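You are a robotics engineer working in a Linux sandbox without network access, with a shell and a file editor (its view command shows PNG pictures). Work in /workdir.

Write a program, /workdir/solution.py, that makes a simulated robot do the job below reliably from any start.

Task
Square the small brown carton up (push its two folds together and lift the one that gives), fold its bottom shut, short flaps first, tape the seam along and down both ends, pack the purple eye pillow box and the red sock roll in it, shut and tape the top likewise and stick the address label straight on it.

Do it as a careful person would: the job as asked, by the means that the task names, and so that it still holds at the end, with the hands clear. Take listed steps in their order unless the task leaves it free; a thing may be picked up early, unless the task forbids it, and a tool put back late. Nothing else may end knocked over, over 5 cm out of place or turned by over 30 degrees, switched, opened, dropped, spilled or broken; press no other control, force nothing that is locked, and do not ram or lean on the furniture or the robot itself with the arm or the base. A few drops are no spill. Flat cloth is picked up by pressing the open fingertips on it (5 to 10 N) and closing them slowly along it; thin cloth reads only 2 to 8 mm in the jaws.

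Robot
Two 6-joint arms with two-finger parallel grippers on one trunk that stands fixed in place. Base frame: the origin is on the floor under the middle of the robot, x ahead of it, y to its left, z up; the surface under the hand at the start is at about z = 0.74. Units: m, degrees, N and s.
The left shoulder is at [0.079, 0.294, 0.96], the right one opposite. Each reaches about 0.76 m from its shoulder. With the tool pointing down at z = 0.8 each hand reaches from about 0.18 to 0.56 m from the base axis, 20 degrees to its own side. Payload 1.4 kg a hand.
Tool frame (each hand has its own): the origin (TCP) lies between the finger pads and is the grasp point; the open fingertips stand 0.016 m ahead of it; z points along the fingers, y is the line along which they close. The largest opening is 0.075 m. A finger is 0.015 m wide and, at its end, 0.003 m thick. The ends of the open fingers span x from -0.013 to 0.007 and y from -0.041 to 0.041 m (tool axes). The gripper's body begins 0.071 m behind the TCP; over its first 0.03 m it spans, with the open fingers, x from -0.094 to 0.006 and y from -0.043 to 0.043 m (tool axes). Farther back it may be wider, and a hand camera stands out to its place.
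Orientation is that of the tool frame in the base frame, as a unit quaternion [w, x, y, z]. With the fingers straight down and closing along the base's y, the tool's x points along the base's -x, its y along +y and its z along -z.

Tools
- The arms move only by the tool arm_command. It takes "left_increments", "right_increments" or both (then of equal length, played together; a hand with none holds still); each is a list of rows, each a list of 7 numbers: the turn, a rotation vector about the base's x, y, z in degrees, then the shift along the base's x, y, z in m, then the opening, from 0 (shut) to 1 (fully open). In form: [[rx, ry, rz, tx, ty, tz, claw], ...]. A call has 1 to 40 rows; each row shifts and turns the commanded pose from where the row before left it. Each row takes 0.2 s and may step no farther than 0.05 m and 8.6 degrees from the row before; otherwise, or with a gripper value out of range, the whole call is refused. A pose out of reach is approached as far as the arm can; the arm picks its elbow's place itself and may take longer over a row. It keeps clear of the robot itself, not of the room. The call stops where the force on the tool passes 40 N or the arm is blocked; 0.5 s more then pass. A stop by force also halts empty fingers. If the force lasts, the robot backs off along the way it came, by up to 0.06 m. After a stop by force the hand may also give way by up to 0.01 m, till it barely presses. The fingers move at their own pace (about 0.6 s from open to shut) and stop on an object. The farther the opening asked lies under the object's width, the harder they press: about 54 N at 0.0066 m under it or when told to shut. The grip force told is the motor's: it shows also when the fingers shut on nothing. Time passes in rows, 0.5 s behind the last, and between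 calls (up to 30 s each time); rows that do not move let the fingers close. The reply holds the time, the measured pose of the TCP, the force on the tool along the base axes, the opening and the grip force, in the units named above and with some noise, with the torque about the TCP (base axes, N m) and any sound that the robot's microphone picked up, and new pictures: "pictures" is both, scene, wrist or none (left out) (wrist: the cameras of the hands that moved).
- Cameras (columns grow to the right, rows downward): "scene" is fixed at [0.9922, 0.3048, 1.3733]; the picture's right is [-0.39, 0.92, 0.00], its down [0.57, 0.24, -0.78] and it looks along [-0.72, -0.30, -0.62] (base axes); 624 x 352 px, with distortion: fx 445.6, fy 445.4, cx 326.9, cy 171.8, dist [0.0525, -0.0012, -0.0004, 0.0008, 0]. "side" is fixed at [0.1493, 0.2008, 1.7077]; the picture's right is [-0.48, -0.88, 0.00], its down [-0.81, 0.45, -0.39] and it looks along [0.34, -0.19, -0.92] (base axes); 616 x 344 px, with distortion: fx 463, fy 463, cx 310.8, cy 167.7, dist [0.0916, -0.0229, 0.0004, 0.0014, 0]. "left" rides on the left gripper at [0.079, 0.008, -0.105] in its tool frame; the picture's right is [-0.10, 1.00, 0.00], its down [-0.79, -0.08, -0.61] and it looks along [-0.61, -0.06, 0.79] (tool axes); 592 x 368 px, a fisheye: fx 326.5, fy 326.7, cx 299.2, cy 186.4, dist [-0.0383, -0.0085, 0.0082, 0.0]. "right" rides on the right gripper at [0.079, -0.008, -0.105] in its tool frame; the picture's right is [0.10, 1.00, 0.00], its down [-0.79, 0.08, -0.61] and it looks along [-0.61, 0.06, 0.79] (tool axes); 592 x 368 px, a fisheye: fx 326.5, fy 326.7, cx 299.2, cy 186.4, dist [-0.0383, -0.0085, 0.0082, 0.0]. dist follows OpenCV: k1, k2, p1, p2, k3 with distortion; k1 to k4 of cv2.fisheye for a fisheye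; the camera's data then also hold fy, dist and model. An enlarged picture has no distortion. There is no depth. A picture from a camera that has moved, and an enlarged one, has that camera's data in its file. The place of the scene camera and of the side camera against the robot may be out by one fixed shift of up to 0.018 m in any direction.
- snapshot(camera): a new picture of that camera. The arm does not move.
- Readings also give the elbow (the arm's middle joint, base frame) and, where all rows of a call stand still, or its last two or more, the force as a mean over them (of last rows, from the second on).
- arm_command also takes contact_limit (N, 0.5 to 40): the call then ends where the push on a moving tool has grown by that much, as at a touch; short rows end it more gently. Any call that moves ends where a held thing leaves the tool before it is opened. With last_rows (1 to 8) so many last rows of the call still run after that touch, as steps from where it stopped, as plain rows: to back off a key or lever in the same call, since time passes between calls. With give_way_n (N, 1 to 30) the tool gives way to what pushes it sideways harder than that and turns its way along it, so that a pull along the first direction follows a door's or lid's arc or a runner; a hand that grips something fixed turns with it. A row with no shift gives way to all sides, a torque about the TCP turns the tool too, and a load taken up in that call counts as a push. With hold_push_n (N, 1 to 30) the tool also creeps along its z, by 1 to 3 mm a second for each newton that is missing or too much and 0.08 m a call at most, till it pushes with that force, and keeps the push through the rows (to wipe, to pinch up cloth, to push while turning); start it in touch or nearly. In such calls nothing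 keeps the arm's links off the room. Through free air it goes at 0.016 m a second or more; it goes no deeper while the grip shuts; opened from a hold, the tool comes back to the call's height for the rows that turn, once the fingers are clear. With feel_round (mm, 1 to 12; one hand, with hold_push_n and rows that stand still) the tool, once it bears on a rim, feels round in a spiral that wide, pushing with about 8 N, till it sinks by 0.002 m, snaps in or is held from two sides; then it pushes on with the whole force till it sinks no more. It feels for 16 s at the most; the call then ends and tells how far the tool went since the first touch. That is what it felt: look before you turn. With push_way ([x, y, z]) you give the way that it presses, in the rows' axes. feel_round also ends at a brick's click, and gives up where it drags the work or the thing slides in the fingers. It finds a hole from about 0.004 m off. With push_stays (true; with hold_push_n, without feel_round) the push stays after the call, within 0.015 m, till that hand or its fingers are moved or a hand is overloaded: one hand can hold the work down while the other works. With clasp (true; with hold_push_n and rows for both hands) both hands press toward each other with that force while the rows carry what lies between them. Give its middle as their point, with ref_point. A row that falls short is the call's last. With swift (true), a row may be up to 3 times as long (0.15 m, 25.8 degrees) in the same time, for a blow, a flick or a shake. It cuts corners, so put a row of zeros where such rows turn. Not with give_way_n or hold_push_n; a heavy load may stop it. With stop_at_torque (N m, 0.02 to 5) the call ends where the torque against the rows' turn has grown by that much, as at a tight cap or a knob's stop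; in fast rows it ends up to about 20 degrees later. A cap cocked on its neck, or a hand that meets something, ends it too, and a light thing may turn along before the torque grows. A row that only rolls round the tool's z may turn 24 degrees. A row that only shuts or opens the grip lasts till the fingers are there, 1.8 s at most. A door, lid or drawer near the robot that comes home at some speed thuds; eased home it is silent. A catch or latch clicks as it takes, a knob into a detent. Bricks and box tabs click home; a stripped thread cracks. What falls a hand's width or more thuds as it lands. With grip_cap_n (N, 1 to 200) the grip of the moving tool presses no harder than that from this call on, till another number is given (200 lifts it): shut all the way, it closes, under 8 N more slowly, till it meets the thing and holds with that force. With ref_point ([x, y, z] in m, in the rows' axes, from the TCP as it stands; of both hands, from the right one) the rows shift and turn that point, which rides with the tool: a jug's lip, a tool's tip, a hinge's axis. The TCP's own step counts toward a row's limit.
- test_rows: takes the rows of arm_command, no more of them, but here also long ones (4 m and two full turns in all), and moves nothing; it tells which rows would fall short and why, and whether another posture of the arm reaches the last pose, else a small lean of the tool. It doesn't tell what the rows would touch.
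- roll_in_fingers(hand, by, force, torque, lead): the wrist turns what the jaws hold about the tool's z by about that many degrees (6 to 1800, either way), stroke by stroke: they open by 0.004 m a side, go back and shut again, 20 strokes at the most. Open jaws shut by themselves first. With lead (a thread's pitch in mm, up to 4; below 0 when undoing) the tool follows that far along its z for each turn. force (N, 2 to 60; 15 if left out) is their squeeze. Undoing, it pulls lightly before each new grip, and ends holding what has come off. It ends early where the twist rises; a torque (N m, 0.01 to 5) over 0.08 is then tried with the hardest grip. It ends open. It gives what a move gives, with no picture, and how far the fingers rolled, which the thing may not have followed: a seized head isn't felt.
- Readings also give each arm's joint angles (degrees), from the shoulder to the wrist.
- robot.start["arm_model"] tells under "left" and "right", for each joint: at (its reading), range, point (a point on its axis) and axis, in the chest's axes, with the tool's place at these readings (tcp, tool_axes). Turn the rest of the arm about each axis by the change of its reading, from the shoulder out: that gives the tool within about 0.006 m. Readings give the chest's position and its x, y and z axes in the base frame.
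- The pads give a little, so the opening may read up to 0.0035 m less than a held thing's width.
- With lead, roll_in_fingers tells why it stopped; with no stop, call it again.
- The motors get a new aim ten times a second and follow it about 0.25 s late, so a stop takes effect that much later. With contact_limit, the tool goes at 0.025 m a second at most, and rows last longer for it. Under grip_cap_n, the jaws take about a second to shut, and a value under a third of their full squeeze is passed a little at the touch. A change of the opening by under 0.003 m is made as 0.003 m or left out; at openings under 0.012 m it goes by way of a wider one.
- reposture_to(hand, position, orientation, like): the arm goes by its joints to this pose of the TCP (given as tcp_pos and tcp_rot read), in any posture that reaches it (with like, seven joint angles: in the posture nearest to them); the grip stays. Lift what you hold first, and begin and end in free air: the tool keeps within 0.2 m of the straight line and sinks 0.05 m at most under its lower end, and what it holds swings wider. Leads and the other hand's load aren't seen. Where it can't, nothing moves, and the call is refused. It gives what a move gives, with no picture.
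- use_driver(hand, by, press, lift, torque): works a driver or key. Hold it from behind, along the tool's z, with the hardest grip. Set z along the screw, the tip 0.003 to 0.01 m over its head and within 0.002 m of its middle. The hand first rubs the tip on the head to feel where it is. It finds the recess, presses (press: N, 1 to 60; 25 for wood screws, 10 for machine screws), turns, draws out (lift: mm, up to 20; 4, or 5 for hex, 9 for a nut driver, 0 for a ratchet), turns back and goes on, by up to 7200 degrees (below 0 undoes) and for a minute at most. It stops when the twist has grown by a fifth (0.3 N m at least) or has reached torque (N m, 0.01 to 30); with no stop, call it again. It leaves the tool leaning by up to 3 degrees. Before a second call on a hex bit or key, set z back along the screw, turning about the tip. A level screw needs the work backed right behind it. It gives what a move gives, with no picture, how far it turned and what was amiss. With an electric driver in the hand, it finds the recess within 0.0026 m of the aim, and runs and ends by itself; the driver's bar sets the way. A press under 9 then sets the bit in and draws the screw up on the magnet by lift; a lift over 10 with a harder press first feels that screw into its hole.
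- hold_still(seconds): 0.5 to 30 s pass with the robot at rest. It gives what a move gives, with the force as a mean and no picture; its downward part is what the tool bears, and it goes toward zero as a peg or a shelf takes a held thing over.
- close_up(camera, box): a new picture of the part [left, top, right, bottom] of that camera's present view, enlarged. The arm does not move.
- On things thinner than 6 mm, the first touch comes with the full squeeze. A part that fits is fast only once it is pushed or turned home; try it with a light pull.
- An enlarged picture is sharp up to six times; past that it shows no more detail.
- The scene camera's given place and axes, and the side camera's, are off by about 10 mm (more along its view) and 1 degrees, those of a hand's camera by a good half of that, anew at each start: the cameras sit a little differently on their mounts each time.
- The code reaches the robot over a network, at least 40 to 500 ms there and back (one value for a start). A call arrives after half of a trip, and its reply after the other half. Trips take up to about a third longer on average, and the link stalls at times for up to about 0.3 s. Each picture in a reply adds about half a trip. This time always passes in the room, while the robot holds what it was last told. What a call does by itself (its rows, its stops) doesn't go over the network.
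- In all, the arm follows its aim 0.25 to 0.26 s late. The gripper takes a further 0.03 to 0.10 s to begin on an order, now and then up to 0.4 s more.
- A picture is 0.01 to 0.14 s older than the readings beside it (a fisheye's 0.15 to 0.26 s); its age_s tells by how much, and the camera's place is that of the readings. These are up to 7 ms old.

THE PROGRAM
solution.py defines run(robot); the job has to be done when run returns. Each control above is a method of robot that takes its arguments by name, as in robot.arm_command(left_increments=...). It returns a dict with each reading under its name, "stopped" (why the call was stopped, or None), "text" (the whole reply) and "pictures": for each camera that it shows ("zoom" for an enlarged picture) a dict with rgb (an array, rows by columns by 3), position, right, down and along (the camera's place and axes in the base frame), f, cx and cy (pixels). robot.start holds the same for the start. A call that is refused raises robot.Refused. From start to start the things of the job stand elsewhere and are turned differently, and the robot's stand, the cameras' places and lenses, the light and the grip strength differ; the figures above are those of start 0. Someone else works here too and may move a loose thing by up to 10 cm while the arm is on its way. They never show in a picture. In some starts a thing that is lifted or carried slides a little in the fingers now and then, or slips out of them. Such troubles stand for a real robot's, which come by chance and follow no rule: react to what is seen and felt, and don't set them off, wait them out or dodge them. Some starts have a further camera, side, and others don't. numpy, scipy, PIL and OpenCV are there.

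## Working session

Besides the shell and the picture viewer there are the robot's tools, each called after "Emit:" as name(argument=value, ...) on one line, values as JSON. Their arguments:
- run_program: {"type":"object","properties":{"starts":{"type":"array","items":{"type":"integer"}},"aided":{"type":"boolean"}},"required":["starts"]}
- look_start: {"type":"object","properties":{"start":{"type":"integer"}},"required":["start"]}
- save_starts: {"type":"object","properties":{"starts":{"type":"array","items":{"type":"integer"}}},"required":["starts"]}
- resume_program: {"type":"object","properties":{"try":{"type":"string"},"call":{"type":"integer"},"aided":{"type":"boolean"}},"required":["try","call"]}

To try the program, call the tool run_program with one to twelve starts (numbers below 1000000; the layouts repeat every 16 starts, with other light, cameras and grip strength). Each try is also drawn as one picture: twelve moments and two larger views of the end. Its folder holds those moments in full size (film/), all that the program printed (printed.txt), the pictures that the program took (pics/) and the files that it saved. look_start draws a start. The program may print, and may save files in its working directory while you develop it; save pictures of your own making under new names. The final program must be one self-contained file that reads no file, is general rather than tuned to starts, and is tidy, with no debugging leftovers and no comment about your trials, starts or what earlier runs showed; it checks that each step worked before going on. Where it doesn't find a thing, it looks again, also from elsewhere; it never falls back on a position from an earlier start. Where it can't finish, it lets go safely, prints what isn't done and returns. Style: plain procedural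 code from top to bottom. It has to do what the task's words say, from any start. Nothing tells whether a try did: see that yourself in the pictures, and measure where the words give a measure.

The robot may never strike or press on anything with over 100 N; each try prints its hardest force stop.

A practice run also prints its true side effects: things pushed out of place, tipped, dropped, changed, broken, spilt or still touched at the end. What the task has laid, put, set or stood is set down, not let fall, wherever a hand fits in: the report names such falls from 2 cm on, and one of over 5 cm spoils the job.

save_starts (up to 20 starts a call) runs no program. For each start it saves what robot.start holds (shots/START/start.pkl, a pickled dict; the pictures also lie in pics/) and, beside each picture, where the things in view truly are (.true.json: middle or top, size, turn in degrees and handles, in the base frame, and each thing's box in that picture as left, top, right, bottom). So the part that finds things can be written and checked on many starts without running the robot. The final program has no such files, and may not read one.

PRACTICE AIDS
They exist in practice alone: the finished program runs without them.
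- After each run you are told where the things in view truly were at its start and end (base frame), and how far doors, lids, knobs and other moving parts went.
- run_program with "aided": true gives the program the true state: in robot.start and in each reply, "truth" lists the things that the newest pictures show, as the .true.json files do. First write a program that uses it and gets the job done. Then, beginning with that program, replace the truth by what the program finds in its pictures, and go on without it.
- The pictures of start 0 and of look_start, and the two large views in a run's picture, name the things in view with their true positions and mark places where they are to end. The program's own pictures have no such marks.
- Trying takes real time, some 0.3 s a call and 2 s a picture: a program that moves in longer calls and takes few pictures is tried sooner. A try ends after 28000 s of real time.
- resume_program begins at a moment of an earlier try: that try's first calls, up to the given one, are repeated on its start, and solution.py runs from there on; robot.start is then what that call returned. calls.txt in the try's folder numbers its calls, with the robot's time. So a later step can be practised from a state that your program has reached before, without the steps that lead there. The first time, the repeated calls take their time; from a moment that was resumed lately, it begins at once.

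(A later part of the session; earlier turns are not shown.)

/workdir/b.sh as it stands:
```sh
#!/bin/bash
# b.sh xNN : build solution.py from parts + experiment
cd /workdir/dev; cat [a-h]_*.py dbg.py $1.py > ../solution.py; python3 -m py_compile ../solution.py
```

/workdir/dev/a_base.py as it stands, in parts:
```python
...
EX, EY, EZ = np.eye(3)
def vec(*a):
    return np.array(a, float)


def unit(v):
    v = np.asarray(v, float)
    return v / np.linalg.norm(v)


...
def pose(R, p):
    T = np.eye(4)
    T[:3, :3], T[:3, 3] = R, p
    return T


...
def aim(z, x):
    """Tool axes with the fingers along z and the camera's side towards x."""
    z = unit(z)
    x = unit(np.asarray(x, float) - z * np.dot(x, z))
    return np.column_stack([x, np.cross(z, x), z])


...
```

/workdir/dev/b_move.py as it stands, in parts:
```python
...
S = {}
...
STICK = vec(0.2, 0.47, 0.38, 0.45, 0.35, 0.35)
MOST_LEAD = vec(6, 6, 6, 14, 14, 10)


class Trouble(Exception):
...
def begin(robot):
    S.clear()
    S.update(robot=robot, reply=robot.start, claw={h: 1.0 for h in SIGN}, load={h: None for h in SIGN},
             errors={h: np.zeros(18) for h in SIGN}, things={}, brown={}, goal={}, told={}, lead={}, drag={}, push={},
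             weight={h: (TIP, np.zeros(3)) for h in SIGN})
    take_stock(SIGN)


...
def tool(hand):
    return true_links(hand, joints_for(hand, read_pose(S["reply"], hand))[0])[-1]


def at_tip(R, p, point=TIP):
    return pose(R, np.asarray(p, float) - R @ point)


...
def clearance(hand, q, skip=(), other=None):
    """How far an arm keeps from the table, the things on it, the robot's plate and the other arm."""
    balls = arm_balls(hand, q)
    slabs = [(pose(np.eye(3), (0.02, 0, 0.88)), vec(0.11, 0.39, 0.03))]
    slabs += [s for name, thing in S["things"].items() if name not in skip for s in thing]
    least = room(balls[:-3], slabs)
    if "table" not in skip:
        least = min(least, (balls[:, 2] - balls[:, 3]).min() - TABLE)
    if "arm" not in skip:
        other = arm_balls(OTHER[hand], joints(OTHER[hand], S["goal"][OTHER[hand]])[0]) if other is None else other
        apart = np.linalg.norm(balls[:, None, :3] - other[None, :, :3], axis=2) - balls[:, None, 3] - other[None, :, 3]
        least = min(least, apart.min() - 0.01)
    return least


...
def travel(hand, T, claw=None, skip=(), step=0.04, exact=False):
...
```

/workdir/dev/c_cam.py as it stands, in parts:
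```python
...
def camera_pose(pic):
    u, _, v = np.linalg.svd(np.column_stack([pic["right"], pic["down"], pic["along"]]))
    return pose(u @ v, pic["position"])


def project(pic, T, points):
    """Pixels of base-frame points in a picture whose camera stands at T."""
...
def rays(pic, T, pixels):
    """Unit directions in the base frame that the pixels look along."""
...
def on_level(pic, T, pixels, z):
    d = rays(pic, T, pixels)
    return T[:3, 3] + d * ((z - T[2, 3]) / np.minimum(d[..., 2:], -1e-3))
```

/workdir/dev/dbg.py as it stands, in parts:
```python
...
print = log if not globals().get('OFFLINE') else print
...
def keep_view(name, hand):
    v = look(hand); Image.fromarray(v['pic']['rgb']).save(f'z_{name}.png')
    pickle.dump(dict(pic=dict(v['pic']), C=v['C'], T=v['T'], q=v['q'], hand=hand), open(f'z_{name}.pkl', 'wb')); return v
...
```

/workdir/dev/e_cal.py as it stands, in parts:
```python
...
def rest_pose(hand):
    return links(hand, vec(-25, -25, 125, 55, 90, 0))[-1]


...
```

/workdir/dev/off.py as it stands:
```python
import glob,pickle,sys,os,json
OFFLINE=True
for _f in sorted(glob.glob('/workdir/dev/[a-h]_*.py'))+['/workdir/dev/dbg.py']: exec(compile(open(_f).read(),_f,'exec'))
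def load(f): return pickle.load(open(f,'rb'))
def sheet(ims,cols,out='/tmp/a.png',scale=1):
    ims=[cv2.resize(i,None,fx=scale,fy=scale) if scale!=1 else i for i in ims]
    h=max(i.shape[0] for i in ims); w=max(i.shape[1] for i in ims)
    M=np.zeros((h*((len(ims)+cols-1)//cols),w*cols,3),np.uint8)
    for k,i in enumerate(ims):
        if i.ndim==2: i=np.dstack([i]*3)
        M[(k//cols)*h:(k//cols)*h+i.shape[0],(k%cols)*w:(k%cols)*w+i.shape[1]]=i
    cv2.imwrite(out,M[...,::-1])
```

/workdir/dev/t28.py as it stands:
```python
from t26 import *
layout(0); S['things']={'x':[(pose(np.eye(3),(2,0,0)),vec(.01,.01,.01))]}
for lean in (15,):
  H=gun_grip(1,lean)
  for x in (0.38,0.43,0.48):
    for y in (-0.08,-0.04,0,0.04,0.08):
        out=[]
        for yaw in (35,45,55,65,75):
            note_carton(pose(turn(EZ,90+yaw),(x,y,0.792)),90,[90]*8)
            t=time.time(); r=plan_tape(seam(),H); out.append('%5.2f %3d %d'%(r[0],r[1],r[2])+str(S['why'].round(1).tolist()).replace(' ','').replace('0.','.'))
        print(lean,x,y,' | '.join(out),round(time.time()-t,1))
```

View /tmp/a.png

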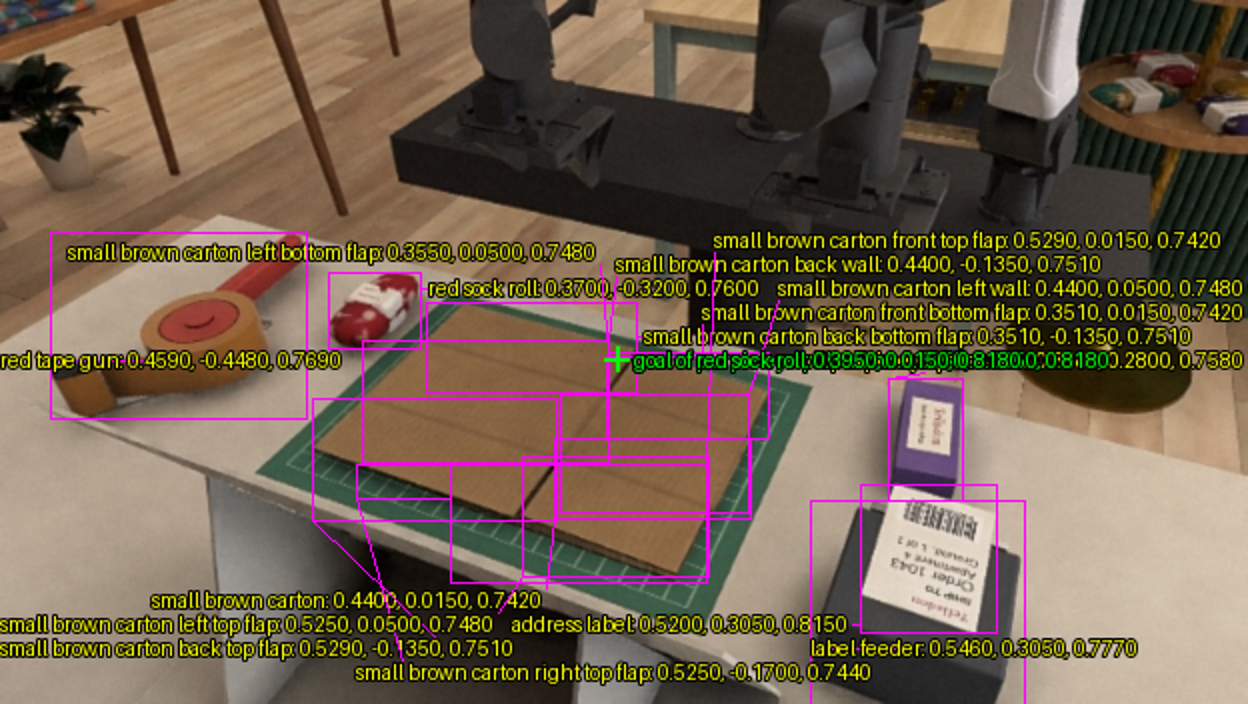

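```bash
cd /workdir; cut -c1-250 runs/056_start0/log.txt | head -24; cat > dev/t30.py <<'E'
from off import *
ims=[]
for n in (0,2,5,9):
  st=load(f'/workdir/shots/{n}/start.pkl')
  for cam in ('scene','side'):
    if cam not in st['pictures']: continue
    pic=st['pictures'][cam]; C=camera_pose(pic); im=np.clip(pic['rgb'].astype(float)**0.6*9.2,0,255).astype(np.uint8); im=cv2.resize(im,None,fx=1.5,fy=1.5)
    for (x,z0,z1,col) in ((0.13,0.85,0.91,(255,0,0)),):
        for a,b in (((x,-.39,z1),(x,.39,z1)),((x,-.39,z0),(x,.39,z0)),((x,-.39,z1),(-.09,-.39,z1)),((x,-.39,z1),(x,-.39,z0))):
            pts=project(pic,C,np.linspace(a,b,20))*1.5
            for p in pts: cv2.circle(im,tuple(p.astype(int).tolist()),1,col,-1)
    ims.append(im)
sheet(ims[:4],2)
E
cd dev; python3 t30.py
```

```text
6 (0.1, 0.008, 45) roller [108.  -3.   8.] g 44 F [-1.  0.  3.] C [ 0. -0. -0.] [90. 90.] slip [-1. -0.  3.] [ 0.6  1.4 -1.8  2.2 -0.9  1.6]
9 (0.104, 0.014, 58) roller [110.  -4.  10.] g 57 F [-2.  2. -3.] C [ 1. -0. -0.] [90. 90.] slip [ 1. -1.  1.] [ 0.3  1.3 -1.3  2.  -0.4  1.2]
12 (0.13, 0.012, 68) roller [129.   2.   8.] g 68 F [-6.  4. -4.] C [ 1. -0. -0.] [90. 90.] slip [ 1. -1.  2.] [ 0.2  1.2 -1.4  2.   0.7  0.8]
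  ! 13 409.2 right hand out of reach, approached as far as the arm can: row 4 (row 4: the arm would meet the other arm; short by 0.004 m and 0.0 degrees)
15 (0.132, -0.008, 72) roller [131.  -0.   1.] g 70 F [-2.  2. -3.] C [ 1. -0. -0.] [90. 90.] slip [ 1. -1.  2.] [ 0.1  1.5 -2.3  2.   1.1  0.6]
18 (0.13, -0.022, 72) roller [132.  -0. -18.] g 71 F [ 0. -0. -3.] C [ 1. -0. -0.] [90. 90.] slip [ 2. -1.  2.] [ 0.5  3.7 -2.  -1.   1.8 -1.2]
22 (0.125, -0.022, 72) roller [126.  -0. -21.] g 72 F [ 3. -1. -2.] C [ 1. -0. -0.] [90. 90.] slip [ 4. -0.  2.] [ 0.5  4.2 -1.8 -1.3  1.6 -1.4]
  ! 23 414.2 heard: rip
25 (0.124, -0.022, 72) roller [118.   3. -19.] g 73 F [ 5. -1. -4.] C [-0. -1. -0.] [90. 90.] slip [ 5. -0.  2.] [ 0.4  4.3 -1.6 -1.3  1.6 -1.5]
  ! 26 415.8 heard: rip
28 (0.124, -0.034, 72) roller [118.   2. -31.] g 72 F [ 4. -0. -2.] C [-0. -1. -0.] [90. 90.] slip [ 5. -0.  2.] [ 0.2  3.7 -0.6 -2.3  0.6 -1.1]
31 (0.124, -0.046, 72) roller [118.  -0. -45.] g 72 F [ 4.  0. -1.] C [-0. -1. -0.] [90. 90.] slip [ 5. -0.  2.] [ 0.   3.5 -0.2 -2.2  0.  -0.6]
34 (0.124, -0.058, 72) roller [118.  -1. -59.] g 72 F [ 3.  0. -2.] C [-0. -1. -0.] [90. 90.] slip [5. 0. 2.] [ 0.   3.9 -0.4 -2.7  0.3 -0.7]
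37 (0.124, -0.068, 72) roller [118.  -1. -70.] g 72 F [ 4.  1. -2.] C [-0. -1. -0.] [90. 90.] slip [5. 0. 2.] [ 0.1  4.  -0.7 -2.3  0.6 -0.7]
STATE down time 420.8
40 (0.124, -0.068, 66) roller [118.  -1. -72.] g 66 F [ 9. -4. -7.] C [-0. -1. -0.] [90. 90.] slip [5. 0. 1.] [ 0.1  3.9 -0.9 -2.   0.8 -0.8]
43 (0.124, -0.068, 60) roller [118.   0. -70.] g 60 F [ 7. -3. -6.] C [-0. -1. -0.] [90. 90.] slip [ 5. -1.  1.] [ 0.1  3.1 -0.7 -1.5  0.8 -0.6]
46 (0.124, -0.068, 54) roller [118.  -0. -68.] g 54 F [ 7. -4. -6.] C [-0. -1. -0.] [90. 90.] slip [ 5. -0.  2.] [ 0.2  2.6 -0.2 -1.5  0.2 -0.8]
49 (0.124, -0.068, 48) roller [118.  -1. -67.] g 48 F [ 6. -4. -5.] C [-1. -1. -0.] [90. 90.] slip [ 5. -1.  2.] [ 0.3  2.4  0.3 -2.  -0.  -1.3]
52 (0.124, -0.068, 42) roller [118.  -1. -66.] g 42 F [ 7. -4. -4.] C [-1. -1. -0.] [90. 90.] slip [5. 0. 2.] [ 0.4  2.5  0.5 -2.2  0.  -1.3]
  ! 53 433.0 heard: snap
55 (0.124, -0.068, 36) roller [119.  -5. -62.] g 36 F [ 7. -3. -4.] C [-1. -1. -0.] [90. 90.] slip [5. 0. 2.] [ 0.4  2.4  0.9 -2.4 -0.1 -1.1]
58 (0.14, -0.068, 36) roller [145.  -2. -74.] g 34 F [-2.  2. -8.] C [-1. -1. -0.] [90. 90.] slip [2. 1. 1.] [ 0.3  2.4  1.1 -1.6 -0.2 -0.2]
61 (0.16, 0.03, 30) roller [159.  -2.  40.] g 28 F [-0.  3. -9.] C [-1. -1. -0.] [90. 90.] slip [4. 1. 2.] [0. 0. 0. 0. 0. 0.]
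```

View /tmp/a.png

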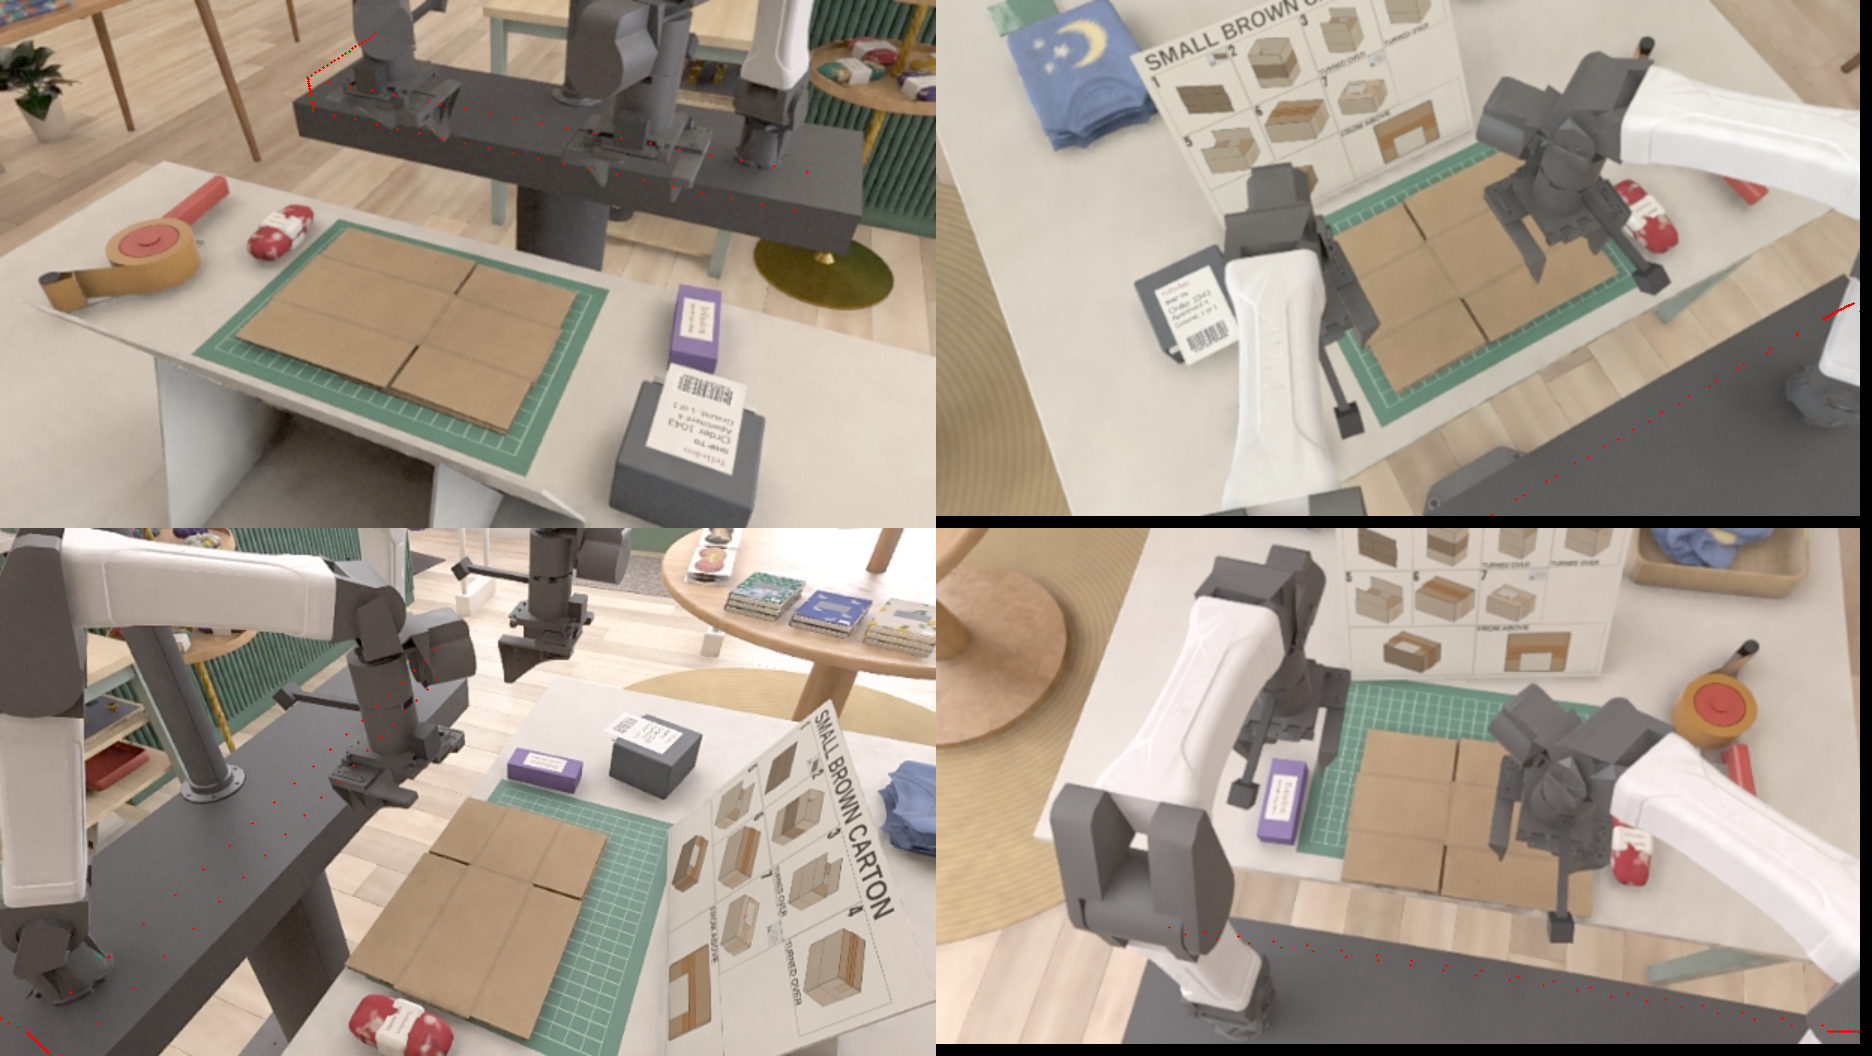

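```bash
cd /workdir; cat > dev/t31.py <<'E'
from off import *
obs=[(0,'scene',(293,101)),(0,'scene',(857,208)),(0,'side',(584,452)),(0,'side',(914,275)),(2,'scene',(78,524)),(2,'scene',(466,150)),(2,'side',(304,390)),(2,'side',(854,457))]
A=[];b=[];R=[]
for n,cam,p in obs:
    pic=load(f'/workdir/shots/{n}/start.pkl')['pictures'][cam]; C=camera_pose(pic); d=rays(pic,C,np.array(p)/1.5); o=C[:3,3]
    nn=unit((d[2],-d[0])); A.append(nn); b.append(nn@o[[0,2]]); R.append((o,d))
x=np.linalg.lstsq(np.array(A),np.array(b),rcond=None)[0]; print(x,np.array(A)@x-b)
for o,d in R: print(o+d*(x[1]-o[2])/d[2])
pic=load(f'/workdir/shots/0/start.pkl')['pictures']['scene']; C=camera_pose(pic)
for p in ((298,136),(848,254)):
    d=rays(pic,C,np.array(p)/1.5); o=C[:3,3]; print('bottom',o+d*(x[0]-o[0])/d[0])
print('pole',on_level(pic,C,np.array((577,97))/1.5,x[1]))
pic=load(f'/workdir/shots/2/start.pkl')['pictures']['scene']; C=camera_pose(pic); print('pole',on_level(pic,C,np.array([(212,256),(182,250),(243,262)])/1.5,x[1]))
E
cd dev; python3 t31.py
```

```text
[0.1663 0.8789] [-0.0033 -0.0132  0.0042 -0.0084 -0.0041  0.027  -0.011   0.0049]
[ 0.1598 -0.4047  0.8789]
[0.14   0.458  0.8789]
[0.1705 0.035  0.8789]
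[ 0.1579 -0.4367  0.8789]
[ 0.161  -0.3801  0.8789]
[0.2    0.3695 0.8789]
[0.1552 0.3195 0.8789]
[ 0.1713 -0.3377  0.8789]
bottom [ 0.1663 -0.4037  0.8173]
bottom [0.1663 0.4645 0.8244]
pole [-0.0418  0.0273  0.8789]
pole [[-0.0048 -0.0407  0.8789]
 [-0.0529 -0.0474  0.8789]
 [ 0.0438 -0.0336  0.8789]]
```

```bash
cd /workdir; cat > dev/x35.py <<'E'
def run(robot):
    begin(robot)
    def probe(tag,T,d):
        travel('right',T,0.0,exact=True)
        r=robot.test_rows(right_increments=[[0,0,0,*d,0.0]]); print(tag,tool('right')[:3,3],d,r['text'][:400])
    S['things']['x']=[(pose(np.eye(3),(0.5,0,0.7)),vec(0.3,0.8,0.08))]
    travel('left',rest_pose('left'))
    probe('down',at_tip(aim(-EZ,-EY),(0.13,-0.02,0.98)),(0,0,-0.2))
    probe('down',at_tip(aim(-EZ,-EY),(0.15,-0.02,0.98)),(0,0,-0.2))
    probe('back',at_tip(aim(-EZ,-EY),(0.27,-0.02,0.86)),(-0.2,0,0))
    travel('right',at_tip(aim(-EZ-0.0*EX,EY),(0.22,-0.1,0.97)),1.0,exact=True); keep_view('a','right')
E
./b.sh x35
```

```text
(no output)
```

Emit:
run_program(starts=[0], aided=true)

```text
start 0: the program ran to its end; ended at 20 s after 13 calls; force stops 0; side effects: none; picture: runs/062_start0/film.png
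truly, at the start (base frame, m): small brown carton middle [0.44, 0.015, 0.742], turned -90.0 degrees; purple eye pillow box middle [0.338, 0.28, 0.758], turned -84.0 degrees; small brown carton inside top [0.395, 0.015, 0.818], turned -90.0 degrees; red sock roll middle [0.37, -0.32, 0.76], turned -86.0 degrees; address label middle [0.52, 0.305, 0.815], turned -90.0 degrees; small brown carton back bottom flap middle [0.351, -0.135, 0.751], turned to 0.0 degrees (shut 90.0, open 0.0); small brown carton back wall middle [0.44, -0.135, 0.751], turned to 178.0 degrees (shut 90.0, open 0.0); small brown carton front bottom flap middle [0.351, 0.015, 0.742], turned to 0.0 degrees (shut 90.0, open 0.0); small brown carton left bottom flap middle [0.355, 0.05, 0.748], turned to 0.0 degrees (shut 90.0, open 0.0); small brown carton left wall middle [0.44, 0.05, 0.748], turned to 2.0 degrees (shut 90.0, open 0.0); label feeder middle [0.546, 0.305, 0.777], turned -90.0 degrees; small brown carton back top flap middle [0.529, -0.135, 0.751], turned to 0.0 degrees (shut 90.0, open 0.0); small brown carton right top flap middle [0.525, -0.17, 0.744], turned to -0.0 degrees (shut 90.0, open 0.0); small brown carton left top flap middle [0.525, 0.05, 0.748], turned to 0.0 degrees (shut 90.0, open 0.0); small brown carton front top flap middle [0.529, 0.015, 0.742], turned to 0.0 degrees (shut 90.0, open 0.0); red tape gun middle [0.459, -0.448, 0.769], turned 5.0 degrees
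truly, at the end (base frame, m): small brown carton middle [0.44, 0.015, 0.742], turned -90.0 degrees; purple eye pillow box middle [0.338, 0.28, 0.758], turned -84.0 degrees; small brown carton inside top [0.395, 0.015, 0.818], turned -90.0 degrees; red sock roll middle [0.37, -0.32, 0.76], turned -86.0 degrees; address label middle [0.52, 0.305, 0.815], turned -90.0 degrees; small brown carton back bottom flap middle [0.351, -0.135, 0.751], turned to 0.0 degrees (shut 90.0, open 0.0); small brown carton front bottom flap middle [0.351, 0.015, 0.742], turned to 0.0 degrees (shut 90.0, open 0.0); small brown carton left bottom flap middle [0.355, 0.05, 0.748], turned to 0.0 degrees (shut 90.0, open 0.0); small brown carton back wall middle [0.44, -0.135, 0.751], turned to 178.0 degrees (shut 90.0, open 0.0); small brown carton left wall middle [0.44, 0.05, 0.748], turned to 2.0 degrees (shut 90.0, open 0.0); label feeder middle [0.546, 0.305, 0.777], turned -90.0 degrees; small brown carton back top flap middle [0.529, -0.135, 0.751], turned to 0.0 degrees (shut 90.0, open 0.0); small brown carton right top flap middle [0.525, -0.17, 0.744], turned to -0.0 degrees (shut 90.0, open 0.0); small brown carton front top flap middle [0.529, 0.015, 0.742], turned to 0.0 degrees (shut 90.0, open 0.0); small brown carton left top flap middle [0.525, 0.05, 0.748], turned to 0.0 degrees (shut 90.0, open 0.0)
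truly, parts that move: small brown carton back bottom flap turns from 90 (shut) to 0 (open) degrees: 0 at the start, 0 to 0 on the way, 0 at the end; small brown carton back wall turns from 90 (shut) to 0 (open) degrees: 178 at the start, 178 to 178 on the way, 178 at the end; small brown carton front bottom flap turns from 90 (shut) to 0 (open) degrees: 0 at the start, 0 to 0 on the way, 0 at the end; small brown carton left bottom flap turns from 90 (shut) to 0 (open) degrees: 0 at the start, 0 to 0 on the way, 0 at the end; small brown carton left wall turns from 90 (shut) to 0 (open) degrees: 2 at the start, 2 to 2 on the way, 2 at the end; small brown carton back top flap turns from 90 (shut) to 0 (open) degrees: 0 at the start, 0 to 0 on the way, 0 at the end; small brown carton right top flap turns from 90 (shut) to 0 (open) degrees: -0 at the start, -0 to -0 on the way, -0 at the end; small brown carton left top flap turns from 90 (shut) to 0 (open) degrees: 0 at the start, 0 to 0 on the way, 0 at the end
```

```bash
cd /workdir; d=$(ls -dt runs/* | head -1); cat $d/log.txt; cat $d/printed.txt | tail -5
```

```text
down [ 0.1293 -0.0207  0.9926] (0, 0, -0.2) right hand would fall short: row 1 (row 1: the arm would meet the robot's body; short by 0.079 m and 0.0 degrees; no clear posture reaches the last pose from here)
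down [ 0.1508 -0.0216  0.9932] (0, 0, -0.2) right hand would fall short: row 1 (row 1: the arm would meet the robot's body; short by 0.084 m and 0.0 degrees; no clear posture reaches the last pose from here)
back [ 0.2704 -0.0197  0.8749] (-0.2, 0, 0) right hand would fall short: row 1 (row 1: the arm would meet the robot's body; short by 0.096 m and 0.0 degrees; no clear posture reaches the last pose from here)
```

```bash
cd /workdir; python3 - <<'E'
import re
p='dev/b_move.py'; s=open(p).read()
s=s.replace("slabs = [(pose(np.eye(3), (0.02, 0, 0.88)), vec(0.11, 0.39, 0.03))]","slabs = list(TRUNK)")
s=s.replace("MOST_LEAD = vec(6, 6, 6, 14, 14, 10)\n","MOST_LEAD = vec(6, 6, 6, 14, 14, 10)\nTRUNK = [(pose(np.eye(3), (0.02, 0, 0.845)), vec(0.14, 0.42, 0.03)), (pose(np.eye(3), (-0.02, 0, 1.1)), vec(0.04, 0.04, 0.4))]\n")
open(p,'w').write(s)
E
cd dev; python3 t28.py
```

```text
15 0.38 -0.08 -1.05 -50 56[.8,1.0,-1.0,.2] | -1.22 -50 56[.7,1.0,-1.2,.8] | -2.29 -42 56[.6,1.0,-2.2,.8] | -1.34 -34 68[.6,1.0,-1.4,.8] | -1.89 -26 56[-1.9,1.0,-1.2,.8] 0.2
15 0.38 -0.04 -1.05 -50 56[.8,1.0,-1.0,-.5] | -1.24 -50 56[.8,1.0,-1.2,.4] | -2.28 -50 56[.6,1.0,-2.2,.8] | -2.71 -34 56[.7,1.0,-2.6,.8] | -1.36 -26 62[.1,1.0,-1.6,.8] 0.2
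15 0.38 0 -1.11 -50 56[.8,1.0,-1.0,-1.0] | -1.12 -50 56[.8,1.0,-1.1,-.5] | -1.99 -50 56[.8,1.0,-1.9,.8] | -2.70 -42 56[.7,1.0,-2.6,.8] | -1.39 -26 68[.4,1.0,-2.1,.8] 0.2
15 0.38 0.04 -1.47 -50 56[.8,1.0,-1.0,-1.4] | -1.07 -50 56[.8,1.0,-1.0,-1.0] | -1.89 -50 56[.8,1.0,-1.8,-.0] | -2.28 -42 56[.9,1.0,-2.2,.8] | -1.03 -26 68[.3,1.0,-2.5,.8] 0.1
15 0.38 0.08 -1.53 -50 62[.8,1.0,-1.0,-1.7] | -1.33 -50 56[.8,1.0,-1.0,-1.3] | -1.71 -50 56[.8,1.0,-1.6,-.9] | -2.32 -42 56[.8,1.0,-2.3,.8] | -2.56 -26 56[-1.6,1.0,-2.5,.8] 0.1
15 0.43 -0.08  0.20 -50 62[.8,1.0,.8,.3] | -0.05 -50 56[.8,1.0,.0,.8] | -0.26 -34 56[.8,1.0,-.2,.8] | -1.57 -26 56[-1.6,1.0,-.2,.8] | -4.33 -26 56[-4.3,1.0,-1.3,.8] 0.2
15 0.43 -0.04 -0.11 -50 56[.8,1.0,.8,-.0] | -0.04 -50 56[.8,1.0,.0,.4] | -0.26 -42 56[.8,1.0,-.2,.8] | -0.21 -26 56[.4,1.0,-.2,.8] | -3.85 -26 56[-3.8,1.0,-.1,.8] 0.2
15 0.43 0 -0.61 -50 56[.8,1.0,.8,-.6] | -0.12 -50 56[.8,1.0,.0,-.1] | -0.25 -42 56[1.0,1.0,-.2,.8] | -0.21 -26 56[.6,1.0,-.2,.8] | -3.67 -26 56[-3.7,1.0,-.1,.8] 0.2
15 0.43 0.04 -1.31 -50 56[.8,1.0,.7,-1.2] | -0.84 -50 56[.8,1.0,.0,-.8] | -0.25 -50 56[.6,1.0,-.2,-.1] | -0.29 -26 56[.5,1.0,-.2,.8] | -3.74 -26 56[-3.7,1.0,-.1,.8] 0.1
15 0.43 0.08 -1.39 -50 68[.8,1.0,.5,-1.9] | -1.04 -50 56[.8,1.0,.0,-1.0] | -0.69 -42 56[1.0,1.0,-.2,-.6] | -0.29 -26 56[.1,1.0,-.2,.4] | -4.01 -26 56[-4.0,1.0,-.1,.8] 0.2
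15 0.48 -0.08 -0.11 -50 56[.8,1.0,.8,-.0] |  0.70 -42 56[.9,1.0,.8,.8] |  0.18 -26 56[.2,1.0,.7,.8] | -3.98 -26 56[-4.0,1.0,.2,.8] | -6.78 -26 56[-6.8,1.0,-1.2,.8] 0.1
15 0.48 -0.04 -0.31 -50 62[.8,1.0,.8,-.5] |  0.55 -50 62[.6,1.0,.8,.6] |  0.63 -26 56[.6,1.0,.8,.8] | -3.64 -26 56[-3.6,1.0,.2,.8] | -6.33 -26 56[-6.3,1.0,.0,.8] 0.1
15 0.48 0 -0.71 -50 62[.8,1.0,.8,-.8] |  0.11 -50 56[.8,1.0,.8,.2] |  0.70 -26 56[.8,1.0,.8,.8] | -3.51 -26 56[-3.5,1.0,.2,.8] | -6.15 -26 56[-6.2,1.0,.1,.8] 0.2
15 0.48 0.04 -1.42 -50 62[.8,1.0,.8,-1.4] | -0.28 -50 56[.8,1.0,.8,-.2] |  0.20 -26 56[.8,1.0,.8,.3] | -3.57 -26 56[-3.6,1.0,.3,.8] | -6.20 -26 56[-6.2,1.0,.1,.8] 0.2
15 0.48 0.08 -1.74 -50 62[.8,1.0,.8,-1.8] | -0.75 -50 56[.8,1.0,.8,-.7] | -0.20 -26 62[.6,1.0,.8,-.2] | -3.79 -26 56[-3.8,1.0,.3,.7] | -6.44 -26 56[-6.4,1.0,.1,.8] 0.2
```

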